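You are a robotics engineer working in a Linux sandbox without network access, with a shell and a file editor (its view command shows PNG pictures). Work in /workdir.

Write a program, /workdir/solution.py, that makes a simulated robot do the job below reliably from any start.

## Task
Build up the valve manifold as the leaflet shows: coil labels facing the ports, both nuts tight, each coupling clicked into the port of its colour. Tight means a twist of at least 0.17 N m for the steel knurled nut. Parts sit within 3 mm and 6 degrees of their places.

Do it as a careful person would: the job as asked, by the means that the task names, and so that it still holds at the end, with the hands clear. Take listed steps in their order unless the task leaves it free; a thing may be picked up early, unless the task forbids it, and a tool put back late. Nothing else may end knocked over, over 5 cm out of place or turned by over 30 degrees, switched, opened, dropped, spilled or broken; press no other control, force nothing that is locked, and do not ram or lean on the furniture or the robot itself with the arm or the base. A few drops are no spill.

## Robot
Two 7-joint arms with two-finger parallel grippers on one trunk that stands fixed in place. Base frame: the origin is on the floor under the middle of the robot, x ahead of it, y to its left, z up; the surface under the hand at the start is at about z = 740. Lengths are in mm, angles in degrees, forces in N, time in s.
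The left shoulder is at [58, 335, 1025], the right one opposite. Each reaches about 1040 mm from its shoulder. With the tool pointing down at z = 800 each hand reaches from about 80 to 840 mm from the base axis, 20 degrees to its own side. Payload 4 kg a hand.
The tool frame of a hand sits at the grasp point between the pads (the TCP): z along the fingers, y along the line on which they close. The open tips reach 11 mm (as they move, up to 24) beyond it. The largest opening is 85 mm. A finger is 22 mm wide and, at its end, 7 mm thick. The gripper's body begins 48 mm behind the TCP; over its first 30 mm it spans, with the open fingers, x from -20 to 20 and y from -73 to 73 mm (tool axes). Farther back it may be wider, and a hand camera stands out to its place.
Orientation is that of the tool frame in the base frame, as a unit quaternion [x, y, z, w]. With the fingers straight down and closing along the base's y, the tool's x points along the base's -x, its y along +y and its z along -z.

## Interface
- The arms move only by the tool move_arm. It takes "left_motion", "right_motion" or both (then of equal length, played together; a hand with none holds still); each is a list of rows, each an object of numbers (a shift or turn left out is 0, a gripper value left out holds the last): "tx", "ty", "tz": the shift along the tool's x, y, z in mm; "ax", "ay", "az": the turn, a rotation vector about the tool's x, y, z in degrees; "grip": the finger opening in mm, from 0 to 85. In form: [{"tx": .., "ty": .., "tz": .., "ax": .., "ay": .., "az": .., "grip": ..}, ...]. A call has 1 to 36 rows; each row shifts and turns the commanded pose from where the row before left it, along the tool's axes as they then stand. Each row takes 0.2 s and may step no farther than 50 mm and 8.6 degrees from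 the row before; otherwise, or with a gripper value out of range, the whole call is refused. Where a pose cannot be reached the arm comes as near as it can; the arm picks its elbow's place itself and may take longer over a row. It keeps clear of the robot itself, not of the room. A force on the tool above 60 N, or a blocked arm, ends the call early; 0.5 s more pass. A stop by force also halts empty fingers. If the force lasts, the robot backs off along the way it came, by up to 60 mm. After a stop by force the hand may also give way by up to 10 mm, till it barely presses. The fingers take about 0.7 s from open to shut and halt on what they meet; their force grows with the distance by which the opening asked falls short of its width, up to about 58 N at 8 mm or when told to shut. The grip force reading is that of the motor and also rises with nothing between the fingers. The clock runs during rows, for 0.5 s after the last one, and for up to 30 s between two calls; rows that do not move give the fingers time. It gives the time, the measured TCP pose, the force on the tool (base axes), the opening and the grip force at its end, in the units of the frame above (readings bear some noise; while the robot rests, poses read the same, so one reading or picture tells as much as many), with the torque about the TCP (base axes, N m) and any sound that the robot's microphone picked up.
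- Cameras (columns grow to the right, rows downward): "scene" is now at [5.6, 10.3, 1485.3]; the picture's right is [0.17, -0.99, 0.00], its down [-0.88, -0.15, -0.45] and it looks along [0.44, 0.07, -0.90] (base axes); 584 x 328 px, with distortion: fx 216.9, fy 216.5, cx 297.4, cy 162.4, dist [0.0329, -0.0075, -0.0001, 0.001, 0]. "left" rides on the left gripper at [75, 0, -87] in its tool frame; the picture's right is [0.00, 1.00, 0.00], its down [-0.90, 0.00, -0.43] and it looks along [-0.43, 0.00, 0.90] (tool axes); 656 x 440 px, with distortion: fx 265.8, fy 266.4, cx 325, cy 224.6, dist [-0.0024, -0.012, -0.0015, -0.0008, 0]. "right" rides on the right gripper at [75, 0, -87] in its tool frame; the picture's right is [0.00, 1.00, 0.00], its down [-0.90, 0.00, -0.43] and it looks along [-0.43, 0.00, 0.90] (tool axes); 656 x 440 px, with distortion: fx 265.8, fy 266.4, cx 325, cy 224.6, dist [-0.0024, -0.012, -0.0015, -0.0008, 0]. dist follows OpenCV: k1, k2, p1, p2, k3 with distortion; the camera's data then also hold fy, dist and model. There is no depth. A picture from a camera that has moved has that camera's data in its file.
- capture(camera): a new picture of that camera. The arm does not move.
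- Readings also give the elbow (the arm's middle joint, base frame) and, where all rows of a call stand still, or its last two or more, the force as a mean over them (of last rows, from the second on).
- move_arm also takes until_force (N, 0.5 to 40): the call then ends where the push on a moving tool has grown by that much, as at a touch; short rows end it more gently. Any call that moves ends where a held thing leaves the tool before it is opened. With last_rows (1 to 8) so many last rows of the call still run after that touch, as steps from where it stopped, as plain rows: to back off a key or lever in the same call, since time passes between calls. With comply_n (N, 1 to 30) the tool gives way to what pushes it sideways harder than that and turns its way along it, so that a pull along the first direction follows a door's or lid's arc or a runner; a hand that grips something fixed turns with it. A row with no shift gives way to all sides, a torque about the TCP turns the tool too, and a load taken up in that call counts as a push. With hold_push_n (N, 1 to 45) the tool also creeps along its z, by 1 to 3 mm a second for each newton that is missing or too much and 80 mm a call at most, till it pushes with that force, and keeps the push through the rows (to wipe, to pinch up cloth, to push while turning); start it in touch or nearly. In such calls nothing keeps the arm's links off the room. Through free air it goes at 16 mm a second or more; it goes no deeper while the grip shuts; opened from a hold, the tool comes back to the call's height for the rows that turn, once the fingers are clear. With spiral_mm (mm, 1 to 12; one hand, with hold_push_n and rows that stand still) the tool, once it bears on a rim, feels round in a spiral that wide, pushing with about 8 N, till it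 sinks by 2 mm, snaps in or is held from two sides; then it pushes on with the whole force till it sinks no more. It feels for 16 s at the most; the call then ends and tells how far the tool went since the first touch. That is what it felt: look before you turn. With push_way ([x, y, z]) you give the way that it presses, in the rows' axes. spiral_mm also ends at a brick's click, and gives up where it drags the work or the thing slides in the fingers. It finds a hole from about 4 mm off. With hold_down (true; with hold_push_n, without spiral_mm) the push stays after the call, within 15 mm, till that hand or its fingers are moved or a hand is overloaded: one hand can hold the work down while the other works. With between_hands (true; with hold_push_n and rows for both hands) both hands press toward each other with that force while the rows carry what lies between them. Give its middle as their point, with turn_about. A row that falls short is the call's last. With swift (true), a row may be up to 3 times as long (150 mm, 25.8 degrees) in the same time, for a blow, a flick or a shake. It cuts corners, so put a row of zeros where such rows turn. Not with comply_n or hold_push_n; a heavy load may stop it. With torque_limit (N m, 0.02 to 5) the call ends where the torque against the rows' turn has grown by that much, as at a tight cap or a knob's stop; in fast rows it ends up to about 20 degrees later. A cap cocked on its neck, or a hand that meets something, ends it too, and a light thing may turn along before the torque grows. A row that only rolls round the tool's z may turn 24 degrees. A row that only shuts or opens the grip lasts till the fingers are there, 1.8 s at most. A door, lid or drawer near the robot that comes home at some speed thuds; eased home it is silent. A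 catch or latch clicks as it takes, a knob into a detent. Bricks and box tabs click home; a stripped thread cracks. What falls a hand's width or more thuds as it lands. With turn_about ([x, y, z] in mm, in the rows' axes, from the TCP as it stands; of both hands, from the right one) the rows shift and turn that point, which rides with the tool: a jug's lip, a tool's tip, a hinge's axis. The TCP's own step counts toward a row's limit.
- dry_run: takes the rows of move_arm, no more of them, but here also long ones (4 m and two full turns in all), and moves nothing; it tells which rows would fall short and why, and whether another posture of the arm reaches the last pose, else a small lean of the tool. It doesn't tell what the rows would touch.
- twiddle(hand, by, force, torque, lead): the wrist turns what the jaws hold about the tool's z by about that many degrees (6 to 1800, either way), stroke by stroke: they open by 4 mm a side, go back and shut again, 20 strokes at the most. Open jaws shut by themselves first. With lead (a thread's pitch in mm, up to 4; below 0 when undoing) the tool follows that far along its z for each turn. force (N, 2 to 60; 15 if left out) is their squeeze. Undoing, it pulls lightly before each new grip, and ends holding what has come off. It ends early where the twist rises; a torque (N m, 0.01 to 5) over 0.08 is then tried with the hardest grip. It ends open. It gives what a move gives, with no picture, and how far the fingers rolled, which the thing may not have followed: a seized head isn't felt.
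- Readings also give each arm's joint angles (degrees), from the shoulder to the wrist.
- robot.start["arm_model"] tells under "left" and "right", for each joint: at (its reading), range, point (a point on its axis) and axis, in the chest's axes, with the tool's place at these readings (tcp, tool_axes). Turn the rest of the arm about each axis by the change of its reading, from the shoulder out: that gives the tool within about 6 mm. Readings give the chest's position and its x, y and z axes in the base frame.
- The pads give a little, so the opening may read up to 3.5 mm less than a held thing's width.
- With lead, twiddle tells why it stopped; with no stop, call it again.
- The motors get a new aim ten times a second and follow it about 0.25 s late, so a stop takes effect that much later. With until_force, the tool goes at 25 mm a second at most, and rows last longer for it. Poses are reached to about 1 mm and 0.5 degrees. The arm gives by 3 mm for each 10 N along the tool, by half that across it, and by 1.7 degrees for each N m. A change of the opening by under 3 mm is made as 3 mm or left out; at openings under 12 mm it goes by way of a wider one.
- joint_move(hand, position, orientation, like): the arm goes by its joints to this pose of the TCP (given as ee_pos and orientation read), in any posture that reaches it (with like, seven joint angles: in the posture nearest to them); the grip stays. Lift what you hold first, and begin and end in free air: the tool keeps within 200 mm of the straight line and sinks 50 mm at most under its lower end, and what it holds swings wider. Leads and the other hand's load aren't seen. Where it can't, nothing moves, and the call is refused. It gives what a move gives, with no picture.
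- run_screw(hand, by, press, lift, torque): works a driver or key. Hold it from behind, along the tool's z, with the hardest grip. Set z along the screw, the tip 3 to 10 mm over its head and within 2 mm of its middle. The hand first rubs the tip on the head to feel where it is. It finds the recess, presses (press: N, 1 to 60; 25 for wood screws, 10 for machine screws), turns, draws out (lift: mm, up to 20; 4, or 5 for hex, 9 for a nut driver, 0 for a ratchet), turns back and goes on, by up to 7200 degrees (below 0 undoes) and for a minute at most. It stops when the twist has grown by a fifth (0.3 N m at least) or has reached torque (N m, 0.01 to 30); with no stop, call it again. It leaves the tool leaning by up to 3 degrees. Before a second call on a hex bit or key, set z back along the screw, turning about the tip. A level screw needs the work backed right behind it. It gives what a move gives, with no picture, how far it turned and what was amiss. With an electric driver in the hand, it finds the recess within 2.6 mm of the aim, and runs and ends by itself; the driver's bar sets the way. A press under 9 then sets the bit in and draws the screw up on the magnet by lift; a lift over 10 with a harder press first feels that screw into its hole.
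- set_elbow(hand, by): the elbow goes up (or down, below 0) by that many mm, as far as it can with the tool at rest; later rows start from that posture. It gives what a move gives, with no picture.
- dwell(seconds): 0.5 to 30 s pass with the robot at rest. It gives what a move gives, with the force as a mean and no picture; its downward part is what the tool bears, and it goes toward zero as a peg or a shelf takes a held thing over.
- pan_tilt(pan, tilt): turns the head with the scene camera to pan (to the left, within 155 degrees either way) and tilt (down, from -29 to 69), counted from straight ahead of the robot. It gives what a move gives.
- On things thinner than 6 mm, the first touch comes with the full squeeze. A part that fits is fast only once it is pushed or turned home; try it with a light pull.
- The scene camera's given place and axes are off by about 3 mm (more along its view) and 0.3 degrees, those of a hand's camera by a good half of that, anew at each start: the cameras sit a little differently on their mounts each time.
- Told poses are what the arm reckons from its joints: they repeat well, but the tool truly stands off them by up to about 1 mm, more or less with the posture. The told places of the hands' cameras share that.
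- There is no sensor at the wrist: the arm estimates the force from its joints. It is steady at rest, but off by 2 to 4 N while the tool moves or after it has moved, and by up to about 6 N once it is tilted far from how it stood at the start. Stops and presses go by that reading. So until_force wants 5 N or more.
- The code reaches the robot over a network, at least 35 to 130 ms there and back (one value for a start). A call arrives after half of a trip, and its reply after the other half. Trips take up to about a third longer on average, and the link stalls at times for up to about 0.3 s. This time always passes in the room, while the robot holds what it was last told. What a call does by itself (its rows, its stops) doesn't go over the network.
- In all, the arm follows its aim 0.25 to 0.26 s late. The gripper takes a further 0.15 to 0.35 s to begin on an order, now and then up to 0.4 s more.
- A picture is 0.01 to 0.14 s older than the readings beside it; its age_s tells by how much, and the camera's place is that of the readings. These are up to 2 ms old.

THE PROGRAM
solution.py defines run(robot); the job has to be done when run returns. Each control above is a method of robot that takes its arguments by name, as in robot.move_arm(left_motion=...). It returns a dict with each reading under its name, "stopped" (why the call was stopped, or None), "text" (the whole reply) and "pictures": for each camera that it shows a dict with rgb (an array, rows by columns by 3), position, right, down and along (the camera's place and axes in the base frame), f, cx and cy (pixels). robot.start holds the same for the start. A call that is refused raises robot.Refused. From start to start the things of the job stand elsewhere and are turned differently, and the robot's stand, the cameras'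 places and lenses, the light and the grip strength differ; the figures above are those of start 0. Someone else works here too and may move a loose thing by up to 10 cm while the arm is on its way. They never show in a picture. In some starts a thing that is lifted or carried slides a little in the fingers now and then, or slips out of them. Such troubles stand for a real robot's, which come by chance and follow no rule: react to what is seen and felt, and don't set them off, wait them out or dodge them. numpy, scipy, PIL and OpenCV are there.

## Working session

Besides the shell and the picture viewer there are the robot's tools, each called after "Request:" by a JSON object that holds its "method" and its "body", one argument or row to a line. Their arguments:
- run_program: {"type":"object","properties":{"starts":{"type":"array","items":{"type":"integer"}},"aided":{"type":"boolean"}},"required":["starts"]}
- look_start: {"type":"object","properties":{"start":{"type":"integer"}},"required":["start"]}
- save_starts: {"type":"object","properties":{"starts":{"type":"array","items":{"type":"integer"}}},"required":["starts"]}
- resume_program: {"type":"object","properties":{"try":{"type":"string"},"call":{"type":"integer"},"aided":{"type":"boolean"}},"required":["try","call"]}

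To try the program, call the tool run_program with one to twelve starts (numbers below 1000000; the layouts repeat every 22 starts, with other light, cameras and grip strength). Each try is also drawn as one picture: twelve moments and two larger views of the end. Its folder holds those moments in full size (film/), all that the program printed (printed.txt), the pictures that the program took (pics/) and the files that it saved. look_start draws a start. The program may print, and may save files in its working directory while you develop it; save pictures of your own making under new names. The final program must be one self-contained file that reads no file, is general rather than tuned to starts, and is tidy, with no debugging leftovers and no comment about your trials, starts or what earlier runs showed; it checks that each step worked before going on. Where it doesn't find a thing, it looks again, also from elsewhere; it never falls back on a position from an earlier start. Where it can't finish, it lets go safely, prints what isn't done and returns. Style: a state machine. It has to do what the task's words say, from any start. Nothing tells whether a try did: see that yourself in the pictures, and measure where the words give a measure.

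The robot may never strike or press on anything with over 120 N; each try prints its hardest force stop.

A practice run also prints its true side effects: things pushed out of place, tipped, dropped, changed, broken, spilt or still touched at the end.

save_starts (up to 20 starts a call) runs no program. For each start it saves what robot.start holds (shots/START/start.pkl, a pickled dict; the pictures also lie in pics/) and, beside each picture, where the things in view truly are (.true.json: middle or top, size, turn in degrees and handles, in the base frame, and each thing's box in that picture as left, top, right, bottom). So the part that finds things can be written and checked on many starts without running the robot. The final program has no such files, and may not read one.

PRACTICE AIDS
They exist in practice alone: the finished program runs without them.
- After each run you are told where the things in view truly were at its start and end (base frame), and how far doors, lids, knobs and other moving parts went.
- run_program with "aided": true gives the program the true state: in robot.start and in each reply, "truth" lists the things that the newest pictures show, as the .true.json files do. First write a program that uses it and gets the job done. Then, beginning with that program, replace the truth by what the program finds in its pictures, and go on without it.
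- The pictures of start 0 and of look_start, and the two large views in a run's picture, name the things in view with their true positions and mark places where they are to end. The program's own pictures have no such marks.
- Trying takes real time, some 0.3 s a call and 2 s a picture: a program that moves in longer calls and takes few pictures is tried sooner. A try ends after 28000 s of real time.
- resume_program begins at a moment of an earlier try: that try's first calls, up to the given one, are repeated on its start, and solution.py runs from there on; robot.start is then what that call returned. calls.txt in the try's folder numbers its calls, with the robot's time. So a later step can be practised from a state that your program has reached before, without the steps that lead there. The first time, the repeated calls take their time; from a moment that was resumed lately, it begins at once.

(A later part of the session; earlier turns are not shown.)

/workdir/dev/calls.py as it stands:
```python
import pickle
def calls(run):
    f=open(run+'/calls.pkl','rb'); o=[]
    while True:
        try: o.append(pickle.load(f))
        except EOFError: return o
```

View /workdir/view/lp.png

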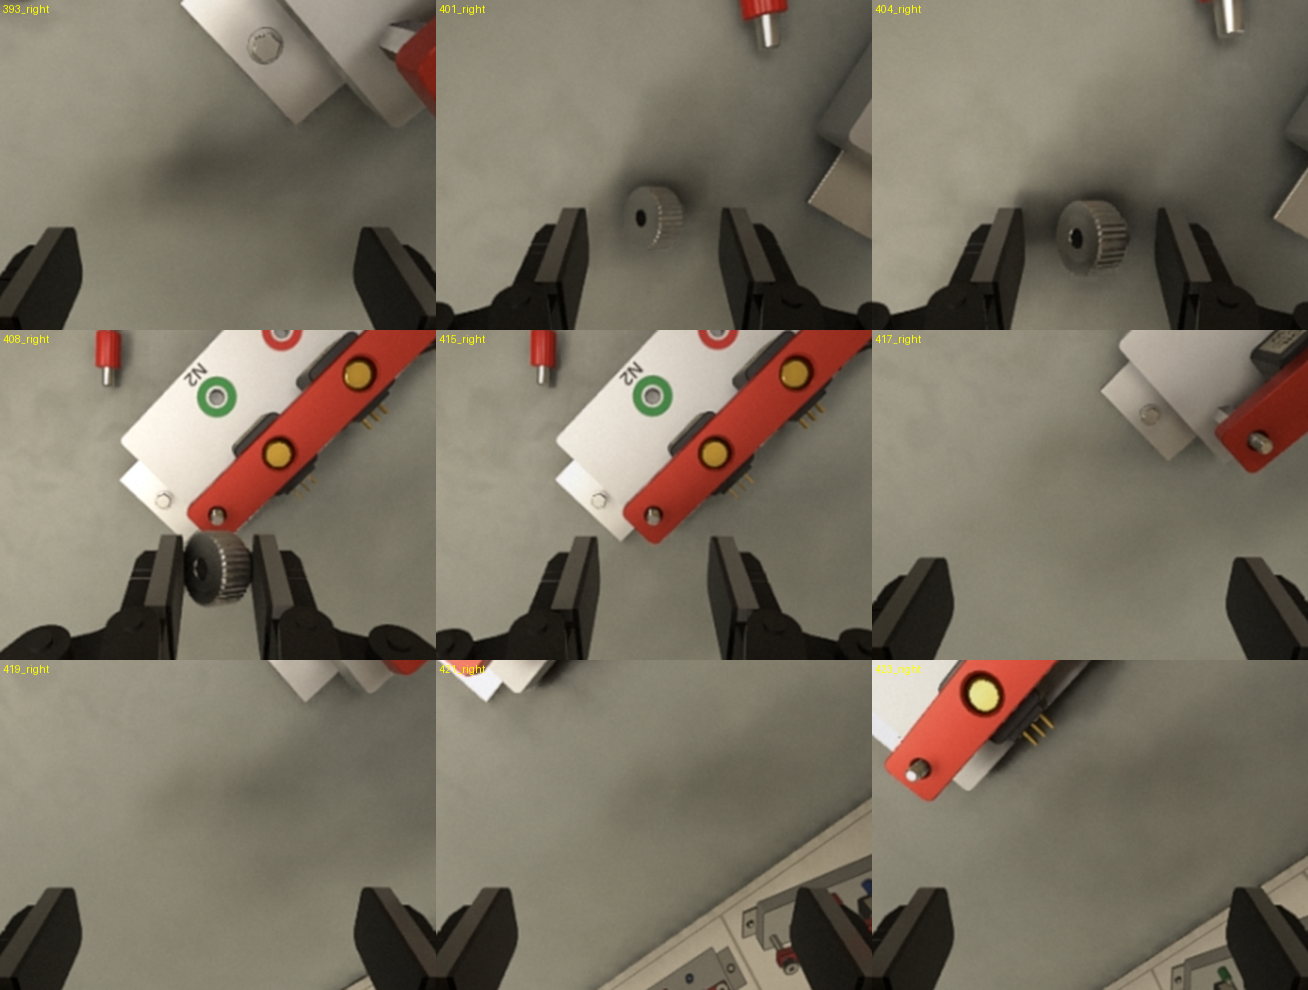

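```bash
cd /workdir; cat src/45_bench.py
```

```text
# ---------------------------------------------------------------- what is on the bench

CELL = 3.0                          # of the grids on which things are sought
PROBE_HEIGHT = 6.0                  # each part is solid at this height, however it lies
WORK_AREA = (290, -680), (900, 400)
POOR_MATCH, FAIR_MATCH, GOOD_MATCH = 0.3, 0.42, 0.52        # shares of a thing's contour that lie on edges


def calibrate(camera, views, opening):
    """Sets the camera's place on its hand from where it sees the pads."""
    pads, views = Body(pad_shape(opening), np.eye(4)), [copy(view) for view in views]
    for view in views:
        view.tool, view.hand = np.eye(4), []
    shifts = grid(*[np.arange(-9, 9.1, 1.5)] * 3)
    camera.pose = shift(*-shifts[support(pads, views, (), shifts, slack=1).argmax()]) @ camera.pose
    adjust([Play([camera], camera.pose, (3, 3, 3, 0, 0, 0.05))], list(product(views, [pads])), (), (3, 2, 2))
    return support(pads, views, ())[0]


def patches(cells, mask):
    """The cells of each connected patch of the mask."""
    count, labels = cv2.connectedComponents(np.uint8(mask))
    cells, labels = cells[mask], labels[mask]
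    return [cells[labels == label] for label in range(1, count)]


def footprint(body):
    """A filter that averages over the cells well inside a body that rests at the origin."""
    span = np.arange(-(body.shape.reach // CELL), body.shape.reach // CELL + 1) * CELL
    inside = body.distance(grid(span, span, [PROBE_HEIGHT + 0.5])) < -0.9
    return inside.reshape(len(span), -1) / inside.sum()


def marking(thing, views, others):
    """The credit for a thing's marks, where the views show them."""
    return sum(0.2 * colour_shares(apply(thing.pose, points), views, others)[colour].mean() for colour, points in thing.kind.marks)


class Bench:
    """What is known of the bench, the manifold and the parts."""

    def __init__(self):
        self.height, self.wall = 740.0, 490.0
        self.manifold, self.ports = [], {}
        self.leaflet = []
        self.area = WORK_AREA
        self.things = []
        self.clutter = []           # what looked like a part, but may be something else

    def obstacles(self, but=None):
        return [body for body in self.manifold + self.leaflet + self.things + self.clutter if body is not but]

    def loose(self):
        return [thing for thing in self.things if not thing.fitted and thing.kind is not HOLDER]

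    def missing(self):
        return [kind for kind in KINDS for _ in range(kind.count - sum(thing.kind is kind for thing in self.things))]

    def has_room_for(self, thing):
        """Whether a thing can be there. It may lean on the manifold's foot, and a plunger may stand in the holder."""
        if any(body.distance(thing.middle[None]) < (13 if body.shape is LEAFLET else 2) for body in self.manifold + self.leaflet):
            return False
        in_pocket = thing.kind is PLUNGER and abs(thing.lowest - self.height - HOLDER_POCKETS[0, 2]) < 1
        rises = {BLOCK: 8, HOLDER.shape: 13 * in_pocket}
        return not any(Body(thing.shape, shift(z=rises.get(body.shape, 0)) @ thing.pose).overlaps(body) for body in self.obstacles())

    def colour_maps(self, views, area, height, shelves=()):
        """A grid at that height over the bench and the shelves, and for each colour the share of views that show it there."""
        xs, ys = (np.arange(low, high, CELL) for low, high in zip(*area))
        cells = grid(xs, ys, [self.height + height])
        for shelf, top in product(shelves, self.height + np.array([FOOT_HEIGHT, HOLDER_HEIGHT, BLOCK_HEIGHT])):
            cells[shelf.distance(cells * (1, 1, 0) + (top - 1) * Z) < 0, 2] = top + height
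        shares = colour_shares(cells, views, self.obstacles())
        return cells.reshape(len(xs), -1, 3), {colour: share.reshape(len(xs), -1) for colour, share in shares.items()}

    def find_manifold(self, views):
        """Looks for the three coloured rings in a row."""
        cells, shares = self.colour_maps(views, WORK_AREA, BLOCK_HEIGHT)
        spots = [[(patch.mean(0), colour) for patch in patches(cells, cv2.blur(shares[colour], (7, 7)) > 0.3)]
                 for colour in PORT_COLOURS]
        found = []
        for trio in product(*spots):
            for row in permutations(trio):
                (left, middle, right), colours = zip(*row)
                if abs(norm(left - right) - 2 * STATIONS[0]) < 12 and norm(left + right - 2 * middle) < 16:
                    block = Body(BLOCK, shift(*middle) @ turn((heading(left - right) - 90) * Z) @ shift(-PORT_X))
                    near = best_views(views, middle, (), 8)
                    adjust([Play([block], block.pose, (4, 4, 4, 0, 0, 3))], list(product(near, [block])), (), (5, 3, 2))
                    found.append((support(block, near, ())[0], block, colours))
        score, block, colours = max(found, key=lambda entry: entry[0], default=(0, None, None))
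        if score > 0.55:
            self.manifold = [block] + [Body(STUD, block.pose @ shift(y=y)) for y in STUDS]
            self.ports = dict(zip(colours, STATIONS))
            self.height, self.wall = block.pose[2, 3] - BLOCK_HEIGHT, block.pose[1, 3] + 700
            self.area = block.pose[:2, 3] + (-380, -520), block.pose[:2, 3] + (260, 540)

    def find_leaflet(self, views):
        """It stands behind the manifold."""
        middle = self.manifold[0].pose @ shift(215, 0, -BLOCK_HEIGHT)
        near = sorted(views, key=lambda view: norm((view.eye - middle[:3, 3]) * (1, 0.5, 1)))[:10]
        shifts, found = grid(np.arange(-100, 101, 3), np.arange(-160, 161, 5), [0]), []
        for spin in np.arange(-21, 21.1, 1.5):
            leaflet = Body(LEAFLET, middle @ turn(spin * Z))
            scores = support(leaflet, near, (), shifts, slack=3)
            found.append((scores.max(), Body(LEAFLET, shift(*shifts[scores.argmax()]) @ leaflet.pose)))
        score, leaflet = max(found, key=lambda entry: entry[0])
        self.leaflet = [leaflet] * bool(score > FAIR_MATCH)

    def guesses(self, kind, rest, views, cells, share):
        """Likely poses of things that rest in this way, the best first: the colour is right and the outline meets edges."""
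        period, spots = kind.period(rest), []
        tiles = cells[..., 0] // 36 * 1000 + cells[..., 1] // 36
        for spin in np.linspace(0, period, max(1, period // (3 if kind.shape.reach > 60 else 15)), endpoint=False):
            stance = turn(spin * Z) @ rest
            covered = cv2.filter2D(share, -1, footprint(Thing(kind, stance))) > (0.7 if kind.colour == "steel" else 0.45)
            spots += [(stance, cells[covered & (tiles == tile)] - PROBE_HEIGHT * Z) for tile in np.unique(tiles[covered])]
        if kind is PLUNGER and rest is kind.rests[0]:
            spots += [(rest, pocket[None]) for holder in self.things if holder.kind is HOLDER
                      for pocket in apply(holder.pose, HOLDER_POCKETS)]
        near = lru_cache(None)(lambda *place: best_views(views, np.array(place), (), 4))
        found = []
        for stance, places in spots:
            middle = np.round(places.mean(0) / 12) * 12
            scores = support(Thing(kind, shift(*middle) @ stance), near(*middle), (), places - middle, slack=2.5)
            found.append((scores.max(), Thing(kind, shift(*places[scores.argmax()]) @ stance)))
        return [thing for score, thing in sorted(found, key=lambda entry: -entry[0]) if score > 0.3]

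    def settle(self, thing, views):
        """Fits the place and heading of a thing at rest to the views, and notes how well it matches them.

        The arms' reckonings differ a little, so it is fitted for each camera by itself, that of the first view last."""
        others, matches = self.obstacles(but=thing), []
        for camera in reversed(dict.fromkeys(view.camera for view in views)):
            own = [view for view in views if view.camera is camera]
            adjust([thing.play(3, 0, 8)], list(product(own, [thing])), others, (4, 3, 2))
            matches += [support(thing, own, others)[0]] * len(own)
        thing.match = np.mean(matches or 0) + marking(thing, views, others)

    def candidates(self, kind, views, cells, share, tidy):
        """Things of a kind that the views seem to show, the best match first."""
        wanted, found, good = self.missing().count(kind), [], 0
        for rest in kind.rests:
            good *= tidy
            guesses = self.guesses(kind, rest, views, cells, share) if good < wanted else []
            for _ in range(wanted + 3):
                if not guesses or good >= wanted:
                    break
                rivals = [thing for thing in guesses if norm(thing.middle - guesses[0].middle) < 20][:8]
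                for thing in rivals:
                    self.settle(thing, best_views(views, thing.middle, ()))
                best = max(rivals, key=lambda thing: thing.match)
                if self.has_room_for(best):
                    found.append(best)
                    good += best.match > GOOD_MATCH
                guesses = [thing for thing in guesses[1:] if not thing.overlaps(best)]
        return sorted(found, key=lambda thing: -thing.match)

    def seek(self, views, area, least_match, tidy):
        """Adds the missing things that the views show, and returns those that are worth a closer look.

        On a tidy bench nothing lies on the block or the holder, and the usual way to rest is trusted if it matches."""
        shelves = [] if tidy else self.manifold[:1] + [thing for thing in self.things if thing.kind is HOLDER]
        cells, shares = self.colour_maps(views, area, PROBE_HEIGHT, shelves)
        doubts = []
        for kind in dict.fromkeys(self.missing()):
            if kind.colour == "steel":          # it shows by its edges alone
                views = [view.without(self.obstacles()) for view in views]
                cells, shares = self.colour_maps(views, area, PROBE_HEIGHT, shelves)
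            for thing in self.candidates(kind, views, cells, shares[kind.colour], tidy):
                if kind is COIL and not tidy:
                    thing.sure, thing.evidence = False, 0.0
                if kind in self.missing() and self.has_room_for(thing):
                    (self.things if thing.match > least_match else doubts).append(thing)
        return sorted((thing for thing in doubts if thing.match > POOR_MATCH), key=lambda thing: -thing.match)

    def review(self, views, area, least_match):
        """Fits the loose things in the area afresh, and strikes off and returns those that are no longer there."""
        gone, shifts = [], grid(np.arange(-4, 4.1), np.arange(-4, 4.1), [0])
        for thing in self.things:
            if thing.fitted or norm(np.clip(thing.middle[:2], *area) - thing.middle[:2]) > thing.shape.reach:
                continue
            others = self.obstacles(but=thing)
            near = [view for view in best_views(views, thing.middle, (), 4) if view.shows(thing, others)]
            if near:
                before = support(thing, near, others)[0], thing.pose
                scores = support(thing, near, others, shifts, slack=1) - 0.02 * norm(shifts, axis=1)
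                thing.pose = shift(*shifts[scores.argmax()]) @ thing.pose
                self.settle(thing, near)
                if thing.match < before[0] - 0.05:
                    thing.match, thing.pose = before
                if thing.match < least_match * thing.kind.plainness:
                    gone.append(thing)
        self.things = [thing for thing in self.things if thing not in gone]
        return gone

    def pinpoint(self, thing, views):
        """Fits a thing to close views of one camera, and notes how well it matches the last of them."""
        others = self.obstacles(but=thing)
        adjust([thing.play(1.5, 0.5, 3)], list(product(views, [thing])), others, (3, 2, 2))
        thing.match = support(thing, views[-1:], others)[0]

    def orient(self, thing, views):
        """Weighs which way round the views show a thing, and turns it to the likelier way."""
        others, rivals, merits = self.obstacles(but=thing), (thing, thing.end_for_end()), []
        for rival in rivals:
            adjust([rival.play(3, 0.5, 8)], list(product(views, [rival])), others, (4, 3, 2))
            rival.match = support(rival, views, others)[0]
            merits.append(0.0)
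            for view in views:
                fit = copy(rival)
                if abs(fit.pose[2, 2]) < 0.9:
                    adjust([fit.play(1.5, 0.5, 3)], [(view, fit)], others, (2, 2))
                if fit.kind is COIL:
                    merits[-1] += 0.2 * lettering(fit, view, others)
                else:
                    merits[-1] += sharpness(fit, [view], others) + marking(fit, [view], others)
        evidence = thing.evidence + merits[0] - merits[1]
        best = rivals[int(evidence < 0)]
        thing.pose, thing.match, thing.evidence = best.pose, best.match, abs(evidence)

    def on_axis(self, thing, place, views, rises=(0,)):
        """The fitted thing as the views show it, sought at these heights over its place, however it may lean or be turned."""
        others, kind = self.obstacles(but=thing), thing.kind
        misfits = grid([0], [0], rises, *[range(-most, most + 1, 4) for most in kind.looseness])
        scores = [support(Thing(kind, place @ twist(misfit)), views, others, slack=1)[0] for misfit in misfits]
        part = Thing(kind, place @ twist(misfits[np.argmax(scores - 0.004 * norm(misfits, axis=1))]))
        spread = 0.5, 0.5, 2, *np.where(kind.looseness, 3, 0.7)
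        adjust([Play([part], part.pose, spread)], list(product(views, [part])), others, (4, 3, 2))
        part.match = support(part, views, others)[0]
        return part

    def as_seen(self, pose, view):
        """A pose on the manifold, corrected by where this view shows the manifold."""
        bodies = [copy(body) for body in self.manifold]
        adjust([Play(bodies, shift(*pose[:3, 3]), (1.5, 1.5, 1, 0.1, 0.1, 0.2))], list(product([view], bodies)),
               bodies + self.things, (4, 3, 2))
        change = bodies[0].pose @ inverse(self.manifold[0].pose)
        return shift(*apply(change, pose[:3, 3])) @ turn(heading(change[:3, 0]) * Z) @ shift(*-pose[:3, 3]) @ pose
```

```bash
cd /workdir && cat src/40_vision.py
```

```text
# ---------------------------------------------------------------- pictures and model fitting

EDGE_WAYS = 8
BENCH_SPOTS = grid(np.arange(350, 850, 20), np.arange(-650, 320, 20), [740])
COLOURS = {     # least and most of: hue, saturation and brightness with the bench as white, and mm to the next edge
    "red": ((-20, 0.35, 0.15, 0), (15, 1, 9, 999)),
    "green": ((100, 0.25, 0.15, 0), (165, 1, 9, 999)),
    "blue": ((200, 0.38, 0.15, 0), (245, 1, 9, 999)),
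    "brass": ((28, 0.35, 0.15, 0), (58, 1, 9, 999)),
    "slate": ((195, 0.1, 0.2, 0), (245, 0.38, 9, 999)),
    "black": ((-60, 0, 0, 0), (300, 0.4, 0.48, 999)),
    "steel": ((-60, 0, 0, 0), (300, 0.2, 9, 7))}


def rows_and_columns(pixels):
    return np.intp(pixels.imag + 0.5), np.intp(pixels.real + 0.5)


def sample(picture, pixels):
    return cv2.remap(picture, np.float32(pixels.real), np.float32(pixels.imag), cv2.INTER_LINEAR, borderMode=cv2.BORDER_REPLICATE)


class View:
    """A picture of a hand's camera, with the pose of the hand that took it."""

    def __init__(self, picture, camera, tool, opening, load=None):
        self.camera, self.tool, self.rgb = camera, tool, np.ascontiguousarray(picture["rgb"], np.uint8)
        self.focal = np.array([picture["f"], picture.get("fy", picture["f"])])
        self.centre = complex(picture["cx"], picture["cy"])
        self.lens = np.asarray(picture.get("dist", np.zeros(5)), float)
        self.hand = [Body(finger_shape(round(opening)), tool)]          # and what it holds
        if load:
            self.hand.append(Body(load.shape, tool @ load.pose))
        self.known = ()             # bodies whose edges don't count

    def without(self, bodies):
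        """The same view, less the edges that these bodies account for."""
        view = copy(self)
        view.known = list(bodies)
        vars(view).pop("edge_distances", None)
        return view

    @property
    def pose(self):
        return self.tool @ self.camera.pose

    @property
    def eye(self):
        return self.pose[:3, 3]

    @cached_property
    def smooth(self):
        return cv2.GaussianBlur(self.rgb.astype(np.float32), (0, 0), 0.8)

    @cached_property
    def grey(self):
        """The colour of the bench in this picture, whatever the camera's cast."""
        samples = self.smooth[::4, ::4].reshape(-1, 3)
        on_bench = self.smooth[rows_and_columns(self.project(BENCH_SPOTS[self.unhidden(BENCH_SPOTS, ())]))]
        balanced = samples / (np.median(on_bench if len(on_bench) else samples, 0) + 1)
        brightness = balanced.mean(1)
        plain = (brightness > 0.35 * np.percentile(brightness, 80)) & (np.ptp(balanced, axis=1) < 0.2 * brightness)
        return np.median(samples[plain] if plain.any() else samples, 0) + 1

    @cached_property
    def edge_distances(self):
        """For each direction of edges, how far each pixel is from one, in quarter pixels."""
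        dx, dy = cv2.Sobel(self.smooth, cv2.CV_32F, 1, 0), cv2.Sobel(self.smooth, cv2.CV_32F, 0, 1)
        xx, yy, xy = (np.einsum("ijk,ijk->ij", a, b) for a, b in ((dx, dx), (dy, dy), (dx, dy)))
        strength = np.sqrt(xx + yy)
        strength *= 20 / max(np.median(strength[::3, ::3]), 5)
        way = np.arctan2(*(cv2.GaussianBlur(part, (0, 0), 0.7) for part in (2 * xy, xx - yy))) / 2
        edges = cv2.Canny(np.int16(strength * np.cos(way)), np.int16(strength * np.sin(way)), 40, 80, L2gradient=True)
        for body in self.known:
            radius = round(1.5 + 1.2 * self.scale(body.middle))
            for row, column in zip(*rows_and_columns(self.contour(body, self.known)[1])):
                cv2.circle(edges, (int(column), int(row)), radius, 0, cv2.FILLED)
        blanks = ((edges == 0) | (np.abs(np.cos(way - k * np.pi / EDGE_WAYS)) < 0.92) for k in range(EDGE_WAYS))
        return np.uint8([np.minimum(255, 4 * cv2.distanceTransform(np.uint8(blank), cv2.DIST_L2, 3)) for blank in blanks])

    def project(self, points):
        """The pixels of points, as complex numbers: column + row * j."""
        back = inverse(self.pose)
        x, y, depth = back[:3, :3] @ points.reshape(-1, 3).T + back[:3, 3:]
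        depth = np.maximum(depth, 0.5 * np.hypot(x, y))
        x, y = x / depth, y / depth
        k1, k2, p1, p2, k3 = self.lens
        r2 = x * x + y * y
        bend = 1 + r2 * (k1 + r2 * (k2 + r2 * k3)) + 2 * p1 * y + 2 * p2 * x
        pixels = (x * bend + p2 * r2) * self.focal[0] + (y * bend + p1 * r2) * (1j * self.focal[1]) + self.centre
        return pixels.reshape(points.shape[:-1])

    def scale(self, point):
        """Pixels per mm at the point."""
        return self.focal[0] / max(50, apply(inverse(self.pose), point)[2])

    def within(self, pixels, border=4):
        row, column = np.divide(self.rgb.shape[:2], 2)
        return (np.abs(pixels.real - column) < column - border) & (np.abs(pixels.imag - row) < row - border)

    def unhidden(self, points, others, but=None):
        """Which points are in the picture, and behind neither the hand nor the other bodies."""
        seen, eye = self.within(self.project(points)), self.eye
        for body in (*self.hand, *others):
            if body is not but and seen.any():
                seen[seen] = ~body.hides(points[seen], eye)
        return seen

    def colours(self, points):
        """For each colour, at which points the picture has it."""
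        rows, columns = rows_and_columns(self.project(points))
        hue, saturation, brightness = cv2.cvtColor(self.smooth[None, rows, columns] / self.grey, cv2.COLOR_RGB2HSV)[0].T
        to_edge = self.edge_distances.min(0)[rows, columns] / 4 * norm(points - self.eye, axis=1) / self.focal[0]
        looks = np.stack([(hue + 60) % 360 - 60, saturation, brightness, to_edge])
        return np.array([((looks >= np.c_[list(least)]) & (looks <= np.c_[list(most)])).all(0) for least, most in COLOURS.values()])

    def contour(self, body, others):
        """The body's visible lines: points in its own frame, their pixels and the normals there."""
        local, tangents = body.shape.contour(apply(inverse(body.pose), self.eye))
        seen = self.unhidden(apply(body.pose, local), others, but=body)
        local, tangents = local[seen], tangents[seen]
        pixels = self.project(apply(body.pose, local))
        along = self.project(apply(body.pose, local + 0.2 * tangents)) - pixels
        return local, pixels, 1j * np.exp(1j * np.angle(along))

    def shows(self, body, others):
        """Whether most of the body is in sight."""
        return self.within(self.project(body.middle), 20) and self.unhidden(apply(body.pose, body.shape.skin), others).mean() > 0.7

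    def edge_hits(self, body, others, shifts, slack):
        """For each shift of the body, how many points of its contour lie on edges, and how many are in view."""
        local, _, normals = self.contour(body, others)
        stride = 1 + len(local) // 80 if len(shifts) > 1 else 1
        pixels = self.project(apply(body.pose, local[::stride]) + shifts[:, None])
        ways = np.intp(np.round(np.angle(normals[::stride]) * EDGE_WAYS / np.pi)) % EDGE_WAYS
        seen = self.within(pixels)
        miss = self.edge_distances[(ways, *rows_and_columns(pixels * seen))] / (4 * np.hypot(2, slack * self.scale(body.middle)))
        weights = 1 / np.sqrt(np.bincount(ways)[ways] + 3)          # long straight sides don't outvote the ends
        weights *= len(local) / (weights.sum() + 1e-9)
        return (seen * np.maximum(0, 1 - miss * miss)) @ weights, seen @ weights

    def nearest_edges(self, pixels, normals, reach):
        """For each contour point, the offset of the edge that goes best with it, and a weight."""
        offsets = np.arange(-reach - 1, reach + 1.1, 0.5)
        spots = pixels[:, None] + normals[:, None] * np.add.outer((-1.5j, 0, 1.5j), offsets).ravel()
        values = sample(self.smooth, spots).reshape(len(pixels), 3, len(offsets), 3).mean(1)
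        strength, offsets = norm(values[:, 2:] - values[:, :-2], axis=2), offsets[2:-2]
        before, here, after = strength[:, :-2], strength[:, 1:-1], strength[:, 2:]
        merit = (here >= before) * (here > after) * np.sqrt(here) * np.exp(-(offsets / reach) ** 2)
        pick = np.arange(len(pixels)), merit.argmax(1)
        bend = np.minimum(before[pick] - 2 * here[pick] + after[pick], -1e-6)
        found = offsets[pick[1]] + np.clip(0.25 * (before[pick] - after[pick]) / bend, -0.25, 0.25)
        return found, (merit[pick] > 0) * here[pick] ** 2 / (here[pick] ** 2 + 5.0 ** 2)


def has_slid(view):
    """Whether the part in the hand shows clearly off the place where it was gripped."""
    load, slides = view.hand[1], np.arange(-6, 6.1, 0.5)
    across = unit(np.cross(view.tool[:3, 1], load.middle - view.eye))
    scores = support(load, [view], (), np.outer(slides, across))
    return scores.max() > scores[np.abs(slides) <= 1].max() + 0.15


def best_views(views, point, others, count=6):
    """The nearest views that have the point in plain sight."""
    clear = [view for view in views if view.within(view.project(point), 15) and view.unhidden(point[None], others)[0]]
    return sorted(clear, key=lambda view: norm(view.eye - point))[:count]


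def support(body, views, others, shifts=np.zeros((1, 3)), slack=0.5):
    """For each shift of the body, the share of its contour that lies within about slack mm of an edge."""
    hits, seen = np.sum([np.zeros((2, len(shifts)))] + [view.edge_hits(body, others, shifts, slack) for view in views], 0)
    return hits / (seen + 10)


def sharpness(body, views, others):
    """The share of the body's contour that lies on edges to within a part of a pixel."""
    contours = [(view, *view.contour(body, others)[1:]) for view in views]
    found = [view.nearest_edges(pixels, normals, 2) for view, pixels, normals in contours if len(pixels)]
    offsets, weights = np.hstack(found + [np.zeros((2, 5))])
    return (weights * np.exp(-(offsets / 0.7) ** 2)).mean()


def strokes(text, width):
    """How much ink a centred line of print, so many half mm wide, has at each half mm across a coil's label."""
    sheet = cv2.putText(np.zeros((60, 200), np.uint8), text, (10, 45), cv2.FONT_HERSHEY_SIMPLEX, 1.2, 255, 4)
    ink = cv2.resize(np.trim_zeros(sheet.mean(0)), (1, width), interpolation=cv2.INTER_AREA)
    return np.pad(ink.ravel(), (37 - width) // 2)


def lettering(coil, view, others):
    """From -1 to 1, how surely the view shows a coil's label with "COIL" at the top and "8 W" at the foot."""
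    points = apply(coil.pose, grid(np.arange(-18, 18.1, 0.5), [-18], np.arange(-3, 39.1, 0.5)))
    face = sample(np.float32(view.rgb.mean(2)), view.project(points).reshape(73, -1))
    blank = np.pad(np.ones((45, 50), np.float32), 6)
    _, fit, _, (z, x) = cv2.minMaxLoc(cv2.matchTemplate(face, blank, cv2.TM_CCOEFF_NORMED))
    if fit < 0.6 or not view.unhidden(apply(coil.pose, grid((-8, 8), [-19.5], (12, 26))), [coil, *others]).all():
        return 0.0
    label = face[x + 10:x + 47, z + 6:z + 56]
    return np.corrcoef(label[::-1, 7:17].mean(1) - label[:, 34:44].mean(1), strokes("COIL", 33) - strokes("8 W", 25)[::-1])[0, 1]


def colour_shares(points, views, others):
    """For each colour and point, the share of the views that show it there, the near ones counting most."""
    votes, voters = np.zeros((len(COLOURS), len(points))), np.zeros(len(points))
    for view in views:
        seen = view.unhidden(points, others)
        if seen.any():
            weight = (300 / norm(points[seen] - view.eye, axis=1)) ** 2
            votes[:, seen] += weight * view.colours(points[seen])
            voters[seen] += weight
    return dict(zip(COLOURS, votes / (voters + 0.1)))


class Play:
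    """The freedom of some bodies to move as one: likely shifts and turns along the axes of a frame."""

    def __init__(self, bodies, frame, spread):
        self.bodies, self.frame = bodies, frame
        self.ways = np.diag(spread)[np.nonzero(spread)]
        self.poses = [inverse(frame) @ body.pose for body in bodies]

    def take_up(self, amounts):
        moved = self.frame @ twist(amounts @ self.ways)
        for body, pose in zip(self.bodies, self.poses):
            body.pose = moved @ pose


def adjust(plays, sightings, others, reaches):
    """Takes up the plays till, for each sighting (view, body), the body's contour lies on the picture's edges."""
    ends = np.cumsum([len(play.ways) for play in plays])
    amounts = np.zeros(ends[-1])

    def motion(amounts):
        for play, share in zip(plays, np.split(amounts, ends)):
            play.take_up(share)
        return np.concatenate([((view.project(apply(body.pose, local)) - pixels) / normals).real
                               for view, body, local, pixels, normals in contours])

    for reach in reaches:
        contours = [(view, body, *view.contour(body, others)) for view, body in sightings]
        contours = [contour for contour in contours if len(contour[-1])]
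        if not contours:
            return
        wanted, trust = np.hstack([view.nearest_edges(pixels, normals, reach) for view, _, _, pixels, normals in contours])
        rates = np.stack([motion(amounts + 0.01 * way) / 0.01 for way in np.eye(len(amounts))], 1)
        step = np.zeros(len(amounts))
        for scale in np.geomspace(reach, 0.4 + reach / 5, 6):
            weighted = rates.T * trust / (1 + ((wanted - rates @ step) / scale) ** 2) ** 2
            step = np.linalg.solve(weighted @ rates + np.eye(len(step)), weighted @ wanted - amounts)
        amounts += step
        motion(amounts)
```

```bash
cd /workdir && cat src/30_parts.py; cat dev/core.py | head -60
```

```text
# ---------------------------------------------------------------- the things on the bench
# A part's frame has its origin in the middle of its foot and z up, as the part is fitted.
# The manifold's frame has its origin on top of the block, in the middle seat, and x from the ports to the seats.

FOOT_HEIGHT, HOLDER_HEIGHT, BLOCK_HEIGHT = 4.0, 18.0, 30.0
STATIONS = (54.0, 0.0, -54.0)       # y of the seats and ports
PORT_X = -44.0
STUDS = (98.0, -98.0)
THREAD_PITCH = 1.0
PORT_COLOURS = ("green", "red", "blue")
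ROUND = tuple(range(0, 360, 15))
UPRIGHT = 0 * Y


@dataclass(eq=False)
class Kind:
    name: str
    shape: Shape
    colour: str
    count: int
    spins: tuple                    # turns about z that leave it the same
    tumbles: tuple = (UPRIGHT,)     # rotation vectors of the ways it can rest, from the usual one to the most awkward
    widths: tuple = ()              # (axis, width) across which it can be gripped
    grip_heights: tuple = ()        # where it is gripped, the best place first
    grip_span: tuple = ()           # the heights between which the pads can bear on it
    grip_offsets: tuple = (0,)      # along x
    skews: tuple = ()               # sideways leans of the hand with which it can still be fetched from afar
    finger_floor: float = 0.0       # the fingers stay above this height of the upright part
    lead_in: float = 0.0            # how far above its place it first meets the assembly
    drop_in: float = 5.5            # how far above its place it can be let go
    looseness: tuple = (0, 0, 0)    # how far it can turn about x, y and z while it stands there
    plainness: float = 1.0          # how well its outline shows; polished steel mirrors the bench
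    marks: tuple = ()               # (colour, points) that tell which way round it is

    @cached_property
    def rests(self):
        """Its poses at rest on the plane z = 0, over the origin."""
        poses = [turn(tumble) @ shift(z=-self.shape.middle[2]) for tumble in self.tumbles]
        return [shift(z=-apply(pose, self.shape.skin)[:, 2].min()) @ pose for pose in poses]

    def rank(self, pose):
        """Which of the ways to rest a pose is."""
        return np.argmin([min(norm((rest @ turn(spin * Z) - pose)[2, :3]) for spin in self.spins) for rest in self.rests])

    def period(self, pose):
        """The least turn about the vertical that leaves it the same in this pose."""
        return 360 // len(self.spins) if abs(pose[2, 2]) > 0.9 else 360


def block_shape():
    shape = Shape(2.5).post(3, (-BLOCK_HEIGHT, 0), at=(-22, 0), half=(43, 112), rims=(1,))
    for y in STATIONS:
        shape.circle(11.85, 0, (PORT_X, y)).circle(6.6, 0, (PORT_X, y)).circle(12.4, 0, (0, y))
    foot = np.array([(-53.5, -139.3, -26), (9.5, -139.3, -26), (9.5, 139.3, -26), (-53.5, 139.3, -26)])
    shape.polygon(foot, Z)
    return shape.prism(foot - FOOT_HEIGHT * Z, foot).block((-29, -15), (-135, 135), (-26, -20))         # with its bolts


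def coil_shape():
    shape = Shape().post(4.4, (0, 36), half=(11.6, 13.6), bevel=0.3).circle(7.75, 36).circle(7.75, 0, facing=-1)
    shape.polygon(np.array([(-11.2, -18, 5.6), (11.2, -18, 5.6), (11.2, -18, 30.4), (-11.2, -18, 30.4)]), -Y)     # the label
    return shape.post(1, (8, 28), at=(0, 19), half=(9, 2)).block((-8, 8), (22, 31), (15, 21))


def bar_shape():
    shape = Shape(2.5).post(5, (0, 12), half=(105, 8), bevel=0.3)
    for x in STATIONS:
        shape.circle(8.6, 12, (x, 0))
    for x in STUDS:
        shape.circle(4.1, 12, (x, 0))
    return shape


def leaflet_shape():
    """The leaflet on its stand, from the middle of its lower edge; it leans back along x."""
    shape = Shape(6.0).prism(*[[(0, y, 0), (148, y, 264), (195, y, 0)] for y in (-210, 210)])
    slope = unit(np.array([148, 0, 262]))
    for inset in (0, 8):            # the sheet's edge and the printed frame
        shape.polygon([2 * Z + (150 + up * (150 - inset)) * slope + side * (210 - inset) * Y
                       for up, side in ((-1, -1), (-1, 1), (1, 1), (1, -1))], Z - 2 * X)
    return shape


def plunger_shape():
    return Shape(1.5).post(4, (0, 2.5), rims=()).post(4.9, (2.5, 36), bevel=0.4, rims=(-1,)).circle(4.1, 36)


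def tube_shape():
    return Shape().post(10.9, (0, 5), bevel=0.3).post(7.3, (5, 50), bevel=0.6, rims=(1,))


def nut_shape():
    return Shape().post(7, (0, 5.5), rims=(-1,)).post(11.7, (5.5, 17), bevel=0.3).circle(3, 17).circle(3, 0, facing=-1)


def coupling_shape():
    shape = Shape(1.5).post(4, (0.5, 12), bevel=0.4, rims=(-1,)).post(8, (12, 33.3), bevel=0.3)
    return shape.post(2.8, (33.3, 38.7), rims=()).post(3.4, (38.7, 41.7), rims=(-1,)).post(2.8, (41.7, 44.8), rims=(1,))


BLOCK = block_shape()
STUD = Shape(2.5).post(5.4, (0, 34.5)).post(3, (34.5, 58), bevel=0.3, rims=(1,))
LEAFLET = leaflet_shape()
HOLDER_POCKETS = grid((-48, 0, 48), (-22, 22), (5,))

HOLDER = Kind("parts holder", Shape(3.0).post(6, (0, HOLDER_HEIGHT), half=(66, 34), bevel=0.3), "slate", 1, (0, 180))
PLUNGER = Kind("plunger", plunger_shape(), "steel", 3, ROUND, tumbles=(UPRIGHT, 90 * Y),
               widths=((Y, 10), (Z, 36)), grip_heights=(20,), grip_span=(3, 35), finger_floor=16, lead_in=14,
               looseness=(12, 12, 0), plainness=0.6, marks=(("black", grid([0], (-1.5, 0, 1.5), [1])),))
TUBE = Kind("core tube", tube_shape(), "brass", 3, ROUND, tumbles=(UPRIGHT, 94.6 * Y, 180 * Y),
            widths=((Y, 14.7),), grip_heights=(31, 35), grip_span=(6, 49), finger_floor=23, lead_in=27)
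COIL = Kind("coil", coil_shape(), "black", 3, (0,), tumbles=(UPRIGHT, -49 * X, 90 * X, 90 * Y, -90 * Y, -131 * X, 180 * Y),
            widths=((X, 32), (Z, 36)), grip_heights=(18, 26, 32), grip_span=(0, 36), finger_floor=22, lead_in=45,
            looseness=(0, 0, 28), skews=(8, 15, 22), marks=(("brass", grid((-6, 0, 6), (25, 28), [18])),))
BAR = Kind("clamp bar", bar_shape(), "red", 1, (0, 180),
           widths=((Y, 26),), grip_heights=(6, 10, 14), grip_span=(0, 12), finger_floor=2, lead_in=22,
           grip_offsets=(0, -20, 20, -40, 40), skews=(6, 9, 12))
NUT = Kind("nut", nut_shape(), "steel", 2, ROUND, tumbles=(UPRIGHT, 90 * Y, 180 * Y),
           widths=((Y, 23.2),), grip_heights=(10, 13, 15, 7, 4), grip_span=(5.5, 17), finger_floor=2.5, lead_in=4,
           drop_in=0.8)
COUPLINGS = [Kind(f"{colour} coupling", coupling_shape(), colour, 1, ROUND, tumbles=(90 * Y,),
                  widths=((Y, 16), (Z, 45)), grip_heights=(20, 24), grip_span=(12, 33), finger_floor=13, lead_in=3.5,
                  drop_in=2.8, looseness=(12, 12, 0)) for colour in PORT_COLOURS]
KINDS = (HOLDER, BAR, COIL, TUBE, *COUPLINGS, NUT, PLUNGER)         # the plainest to see first


class Thing(Body):
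    def __init__(self, kind, pose):
        super().__init__(kind.shape, pose)
        self.kind = kind
        self.match = 0.0            # how well it agreed with the pictures
        self.fitted = False
        self.sure = kind is BAR or (kind is not NUT and pose[2, 2] > 0.9)
        self.evidence = float(self.sure)        # for its lying this way round rather than end for end

    def end_for_end(self):
        axis = self.pose[:3, 1] if self.kind is COIL or abs(self.pose[2, 2]) > 0.9 else Z
        return Thing(self.kind, shift(*self.middle) @ turn(180 * axis) @ shift(*-self.middle) @ self.pose)

    def play(self, sideways, upward, spin):
        """Its freedom while it rests on something."""
        return Play([self], shift(*self.middle), (sideways, sideways, upward, 0, 0, spin * (self.kind.period(self.pose) > 20)))


import os
os.environ['OMP_NUM_THREADS']=os.environ['OPENBLAS_NUM_THREADS']='1'
import glob,os,sys,re,json
sys.path.insert(0,'/workdir/dev')
for _f in sorted(glob.glob('/workdir/src/*.py')): exec(compile(open(_f).read(),_f,'exec'))
import u
cv2.setNumThreads(1)
class Cam:
    def __init__(s): s.pose=MOUNT.copy()
def old_views(run):
    lines=open(f'{run}/printed.txt').read().split('\n')
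    pics=[p for p in sorted(glob.glob(f'{run}/pics/*.png')) if not os.path.basename(p).startswith('000')]
    cams={'left':Cam(),'right':Cam()}; out={}; k=0
    for i,l in enumerate(lines):
        if l.startswith('  snap'):
            m=re.search(r' (left|right) pos=(\[.*?\]) q=(\[.*?\]).* open=([-0-9.]*)',lines[i-1]); T=shift(*eval(m[2])); T[:3,:3]=Rotation.from_quat(eval(m[3])).as_matrix()
            v=View(u.load(pics[k]),cams[m[1]],T,float(m[4])); v.d=u.load(pics[k]); out[os.path.basename(pics[k])[:-4]]=v; k+=1
    return out,cams
def draw(v,bodies,sc=3,crop=True,others=(),pad=14,gamma=1):
    px=np.concatenate([v.contour(b,others)[1] for b in bodies]+[np.zeros(0)]); px=np.c_[px.real,px.imag]; v.size=np.array(v.rgb.shape[1::-1])
    lo=np.zeros(2,int);hi=v.size
    if crop and len(px): lo=np.maximum(0,px.min(0)-pad).astype(int); hi=np.minimum(v.size,px.max(0)+pad).astype(int)
    if sc>20: sc=sc/max(hi-lo)
    im=cv2.resize(v.rgb[lo[1]:hi[1],lo[0]:hi[0],::-1],None,fx=sc,fy=sc,interpolation=cv2.INTER_CUBIC)
    im=(255*(im/255.)**gamma).astype(np.uint8)
    for p in px: cv2.circle(im,tuple(np.round(((p-lo+.5)*sc-.5)*16).astype(int).tolist()),14 if sc>1.5 else 6,(255,0,255),-1,cv2.LINE_AA,4)
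    return im
def dimfit(model,x0,views,sig,reaches=(6,4,3,2,2),verbose=True):
    """model(x)->(list of bodies, list of camera poses). Correspondences by re-projection of nearest contour point."""
    from scipy.spatial import cKDTree
    x=np.array(x0,float); sig=np.array(sig,float); x0=x.copy()
    def pts(b,v,pose):
        eye=apply(inverse(b.pose),pose[:3,3]); s=b.shape
        axis,r=s.barrels[:,:3],s.barrels[:,3:]; tw=(eye-axis)*(1,1,0); near=r/norm(tw,axis=1,keepdims=True); side=np.cross(Z,unit(tw))*r*np.sqrt(np.maximum(0,1-near**2)); mid=axis+unit(tw)*r*near
        return np.vstack([s.lines[:,0],mid+side,mid-side])
    for reach in reaches:
        B,P=model(x); obs=[]
        for k,v in enumerate(views):
            v.camera=Cam(); v.camera.pose=inverse(v.tool)@P[k]
            for j,b in enumerate(B):
                loc,px,n=v.contour(b,[o for o in B if o is not b])
                if len(px)<3: continue
                d,w=v.nearest_edges(px,n,reach); obs.append((k,j,cKDTree(pts(b,v,P[k])).query(loc)[1],px,n,d,w,loc))
        def f(x):
            B,P=model(x); o=[]
            for k,j,i,px,n,d,w,loc in obs:
                q=pts(B[j],views[k],P[k]); i=cKDTree(q).query(loc)[1]
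                o.append(((views[k].project(apply(B[j].pose,q[i]),P[k])-px)*n).sum(1))
            return np.concatenate(o)
        d=np.concatenate([o[5] for o in obs]);w=np.concatenate([o[6] for o in obs])
        J=np.stack([f(x+1e-3*e)/1e-3 for e in np.eye(len(x))],1); J[np.abs(J)>50]=0; s=np.zeros(len(x))
        for it in range(8):
            r=d-J@s; ww=w/(1+(r/max(.4,reach/2/(1+it)))**2)**2
            H=J.T@(J*ww[:,None])+np.diag(1/sig**2); s=np.linalg.solve(H,J.T@(ww*d)-(x-x0)/sig**2)
        x+=s
        if verbose: print(reach,len(d),'mad',np.median(np.abs(r[w>.5])).round(3))
    B,P=model(x)
    for k,v in enumerate(views): v.camera.pose=inverse(v.tool)@P[k]
    return x,np.sqrt(np.diag(np.linalg.inv(H)))
np.set_printoptions(precision=2,suppress=True,linewidth=170)
```

Request:
{"method": "save_starts", "body": {
  "starts": [400,409]
}}

```text
shots/400: start.pkl, pics/000_scene.true.json, pics/000_right.true.json, pics/000_left.true.json
shots/409: start.pkl, pics/000_scene.true.json, pics/000_right.true.json, pics/000_left.true.json
```

```bash
cd /workdir && sed -n 60,140p dev/core.py; cat dev/u.py | head -30; python3 dev/lp.py 032_start400 385 640
```

```text
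np.set_printoptions(precision=2,suppress=True,linewidth=170)
from calls import calls
import pickle,time
def load_run(run,upto=10**9):
    """views (with .truth, .n), cams, truth things merged over the captures"""
    c=calls(run); pics=sorted([p for p in glob.glob(f'{run}/pics/*.png') if '/000_' not in p],key=lambda p:int(p.split('/')[-1].split('_')[0]))
    R=dict(c[0][2]); cams={}; views=[]; T={}
    def pose(h):
        P=shift(*R[h+'_ee_pos']); P[:3,:3]=Rotation.from_quat(R[h+'_orientation']).as_matrix(); return P
    for h in ('left','right'):
        cams[h]=Cam(); cams[h].name=h
        if os.path.exists(f'{run}/pics/000_{h}.json'):
            p=json.load(open(f'{run}/pics/000_{h}.json')); C=shift(*p['position']); C[:3,:3]=Rotation.from_matrix(np.array([p['right'],p['down'],p['along']]).T).as_matrix(); cams[h].pose=inverse(pose(h))@C
    for n,(name,k,r) in enumerate(c[:upto+1]):
        R.update(r)
        if name=='capture':
            h=k['camera']; v=View(u.load(pics[len(views)]),cams[h],pose(h),R[h+'_opening']); v.truth=r.get('truth') or []; v.n=n; views.append(v)
            for t in v.truth: T[t['name'],round(t['centre'][0]/1),round(t['centre'][1]/1)]=t
    out=[]
    for t in T.values():
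        if not any(o['name']==t['name'] and norm(np.subtract(o['centre'],t['centre']))<6 for o in out): out.append(t)
    return views,cams,out
TRUE_KINDS={'valve plunger':PLUNGER,'brass core tube':TUBE,'black solenoid coil':COIL,'red clamp bar':BAR,'steel knurled nut':NUT,'valve parts holder':HOLDER,**{k.colour+' outlet coupling':k for k in COUPLINGS}}
def true_things(T):
    out=[]
    for t in T:
        k=TRUE_KINDS.get(t['name'])
        if k is None: continue
        c=t['centre']
        if t['tilt']>45: P=shift(c[0],c[1],740)@turn((t['yaw']+180)*Z)@[r for r in k.rests if abs(r[2,2])<.5][0]
        else: P=shift(c[0],c[1],t['foot_top_z'][0])@turn(t['yaw']*Z)@shift(0,-6.5*(k is COIL))
        out.append(Thing(k,P))
    return out
def true_leaflet(T):
    t=[t for t in T if 'leaflet' in t['name']][0]
    return shift(*t['centre'][:2],740)@turn((t['yaw']+90)*Z)@shift(-96)
RUNS=(0,2,3,5,7,9,10,11,12,18,20,21)
def cached(runs=RUNS):
    for run,m,mp,lp in pickle.load(open('/workdir/dev/cache.pkl','rb')):
        if run not in runs: continue
        V,c,T=load_run(f'runs/014_start{run}')
        for h in c: c[h].pose=m[h]
        B=Bench(); B.rejected=[]; B.manifold=[Body(BLOCK,mp)]+[Body(STUD,mp@shift(y=y)) for y in STUDS]; B.leaflet=[Body(LEAFLET,lp)]; B.height=mp[2,3]-30; B.wall=mp[1,3]+700; B.ports=dict(blue=54.,red=0.,green=-54.)
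        th=true_things(T)
        for t in th: t.pose=shift(z=B.height-740)@t.pose
        yield run,V,B,th
def states(run):
    f=open(run+'/states.pkl','rb'); o=[]
    while True:
        try: o.append(pickle.load(f))
        except (EOFError,pickle.UnpicklingError): return o
BYNAME={k.name:k for k in KINDS}
class Run:
    """a logged job run: .S states, .C calls, view(n), bench(state), truth(n)"""
    def __init__(s,run):
        s.run=run if '/' in run else 'runs/'+run; s.C=calls(s.run); s.S=states(s.run)
        pics=sorted([p for p in glob.glob(f'{s.run}/pics/*.png') if '/000_' not in p],key=lambda p:int(p.split('/')[-1].split('_')[0]))
        s.caps=[n for n,c in enumerate(s.C) if c[0]=='capture']; s.pics=dict(zip(s.caps,pics))
        s.cams={h:Body(None,p) for h,p in s.S[-1]['cams'].items()}; s.R=[]; R={}
        for c in s.C: R={**R,**c[2]}; s.R.append(R)
    def pose(s,n,h):
        P=shift(*s.R[n][h+'_ee_pos']); P[:3,:3]=Rotation.from_quat(s.R[n][h+'_orientation']).as_matrix(); return P
    def state(s,n): return [x for x in s.S if x['n']<n][-1]
    def view(s,n):
        h=s.C[n][1]['camera']; st=s.state(n); load=None if st['load'] is None else Body(BYNAME[st['thing'][0]].shape,st['load'])
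        return View(u.load(s.pics[n]),s.cams[h],s.pose(n,h),float(np.clip(s.R[n][h+'_opening'],0,86)),load)
    def bench(s,st):
        B=Bench(); B.manifold=[Body(sh,p) for sh,p in zip((BLOCK,STUD,STUD),st['block'])]; B.leaflet=[Body(LEAFLET,p) for p in st['leaflet']]; M=st['block'][0]; B.height=M[2,3]-30; B.wall=M[1,3]+700; B.ports=st['ports']; B.area=M[:2, 3] + (-380, -520), M[:2, 3] + (260, 540)
        for k,p,f in st['things']: t=Thing(BYNAME[k],p); t.fitted=f; B.things.append(t)
        return B
    def truth(s,n,kind,near):
        T=[t for t in s.C[n][2].get('truth') or [] if TRUE_KINDS.get(t['name']) is kind]
        return min(T,key=lambda t:norm(np.subtract(t['centre'],near)),default=None)
import json,cv2,numpy as np,glob
from scipy.spatial.transform import Rotation as Rot
def load(p):
    p=p.replace('.png','').replace('.json','')
    d=json.load(open(p+'.json')); d['rgb']=cv2.imread(p+'.png')[:,:,::-1].copy(); return d
def proj(d,P):
    R=np.array([d['right'],d['down'],d['along']]); c=(P-np.array(d['position']))@R.T
    x=c[...,0]/c[...,2];y=c[...,1]/c[...,2];r=x*x+y*y;k1,k2,p1,p2,k3=d['dist']
    s=1+r*(k1+r*(k2+r*k3))
    return np.stack([d['f']*(x*s+2*p1*x*y+p2*(r+2*x*x))+d['cx'],d['fy']*(y*s+p1*(r+2*y*y)+2*p2*x*y)+d['cy']],-1)
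def rect(d,o,u,v,ur,vr,sc=4,grid=10,gamma=1):
    U,V=np.meshgrid(np.arange(ur[0],ur[1],1/sc),np.arange(vr[0],vr[1],1/sc))
    q=proj(d,np.array(o)+U[...,None]*np.array(u)+V[...,None]*np.array(v)).astype(np.float32)
    im=cv2.remap(d['rgb'],q[...,0],q[...,1],cv2.INTER_CUBIC)[:,:,::-1]
    im=(255*(im/255.)**gamma).astype(np.uint8).copy()
    if grid:
        ov=im.copy()
        for a in range(int(np.ceil(ur[0]/grid))*grid,int(ur[1]),grid):
            x=int(round((a-ur[0])*sc)); cv2.line(ov,(x,0),(x,im.shape[0]),(0,255,255) if a%(5*grid) else (0,0,255),1)
        for a in range(int(np.ceil(vr[0]/grid))*grid,int(vr[1]),grid):
            x=int(round((a-vr[0])*sc)); cv2.line(ov,(0,x),(im.shape[1],x),(0,255,255) if a%(5*grid) else (0,0,255),1)
        im=cv2.addWeighted(im,.7,ov,.3,0)
        for a in range(int(np.ceil(ur[0]/grid/2))*grid*2,int(ur[1]),grid*2): cv2.putText(im,str(a),(int((a-ur[0])*sc),10),0,.35,(255,0,255))
        for a in range(int(np.ceil(vr[0]/grid/2))*grid*2,int(vr[1]),grid*2): cv2.putText(im,str(a),(0,int((a-vr[0])*sc)),0,.35,(255,0,255))
    return im
def tile(ims,cols):
    H=max(i.shape[0] for i in ims);W=max(i.shape[1] for i in ims)
    M=np.zeros(((len(ims)+cols-1)//cols*H,cols*W,3),np.uint8)
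    for k,i in enumerate(ims):
        r,c=divmod(k,cols); M[r*H:r*H+i.shape[0],c*W:c*W+i.shape[1]]=i
385r(720,-368,793) 387r(720,-367,768) 391r(613,-109,914) 393r(430,74,829) 400r(431,74,829) 402r(437,72,829) 404r(436,71,794) 406r(436,71,769) 411r(621,-115,914) 418r(622,-116,915) 420r(618,-112,915) 437r(617,-112,909) 439r(683,-521,828) 441r(683,-522,793) 443r(683,-523,768) 447r(618,-308,911) 455r(618,-308,911) 457r(687,-271,901) 459r(726,-309,902) 461r(619,-416,901) 463r(581,-377,901) 465r(565,-362,882) 467r(654,-391,881) 469r(710,-314,880) 471r(656,-237,882) 473r(566,-266,881) 475r(601,-204,876) 477r(640,-243,875) 479r(534,-349,876) 481r(495,-310,875) 484r(563,-381,838) 486r(601,-421,838) 488r(708,-314,837) 490r(663,-270,866) 492r(660,-268,881) 494r(705,-313,852) 496r(598,-419,852) 498r(559,-380,852) 500r(557,-377,866) 502r(596,-416,866) 504r(701,-310,866) 506r(662,-271,866) 511r(589,-314,858) 516r(587,-313,858) 518r(586,-311,823) 520r(585,-309,798) 526r(542,-264,881) 528r(632,-235,881) 530r(686,-314,881) 532r(630,-390,881) 534r(541,-361,881) 536r(550,-396,879) 538r(603,-382,878) 540r(565,-238,878) 542r(512,-252,879) 546l(468,225,880) 548l(353,224,881) 550l(352,66,881) 552l(469,68,881) 554l(582,70,881) 558l(697,71,881) 560l(778,83,879) 562l(776,232,879) 564l(697,226,881) 566l(582,225,881) 571r(345,-557,881) 573r(462,-556,880) 575r(578,-555,880) 579r(693,-555,881) 581r(774,-545,880) 583r(743,-678,868) 585r(659,-691,879) 587r(575,-710,881) 589r(458,-710,880) 592r(341,-711,881) 594r(349,-401,880) 596r(465,-400,881) 598r(581,-400,881) 600r(695,-400,881) 602r(774,-396,879) 604r(775,-249,879) 606r(698,-244,881) 608r(582,-243,881) 610r(467,-243,881) 612r(353,-241,881) 614r(353,-83,881) 616r(469,-85,881) 618r(550,-103,879) 622r(697,-88,881) 624r(779,-101,879) 627l(381,249,881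) 629l(495,249,880) 631l(610,251,881) 636l(725,250,881) 638l(803,255,880) 640l(772,116,868)
```

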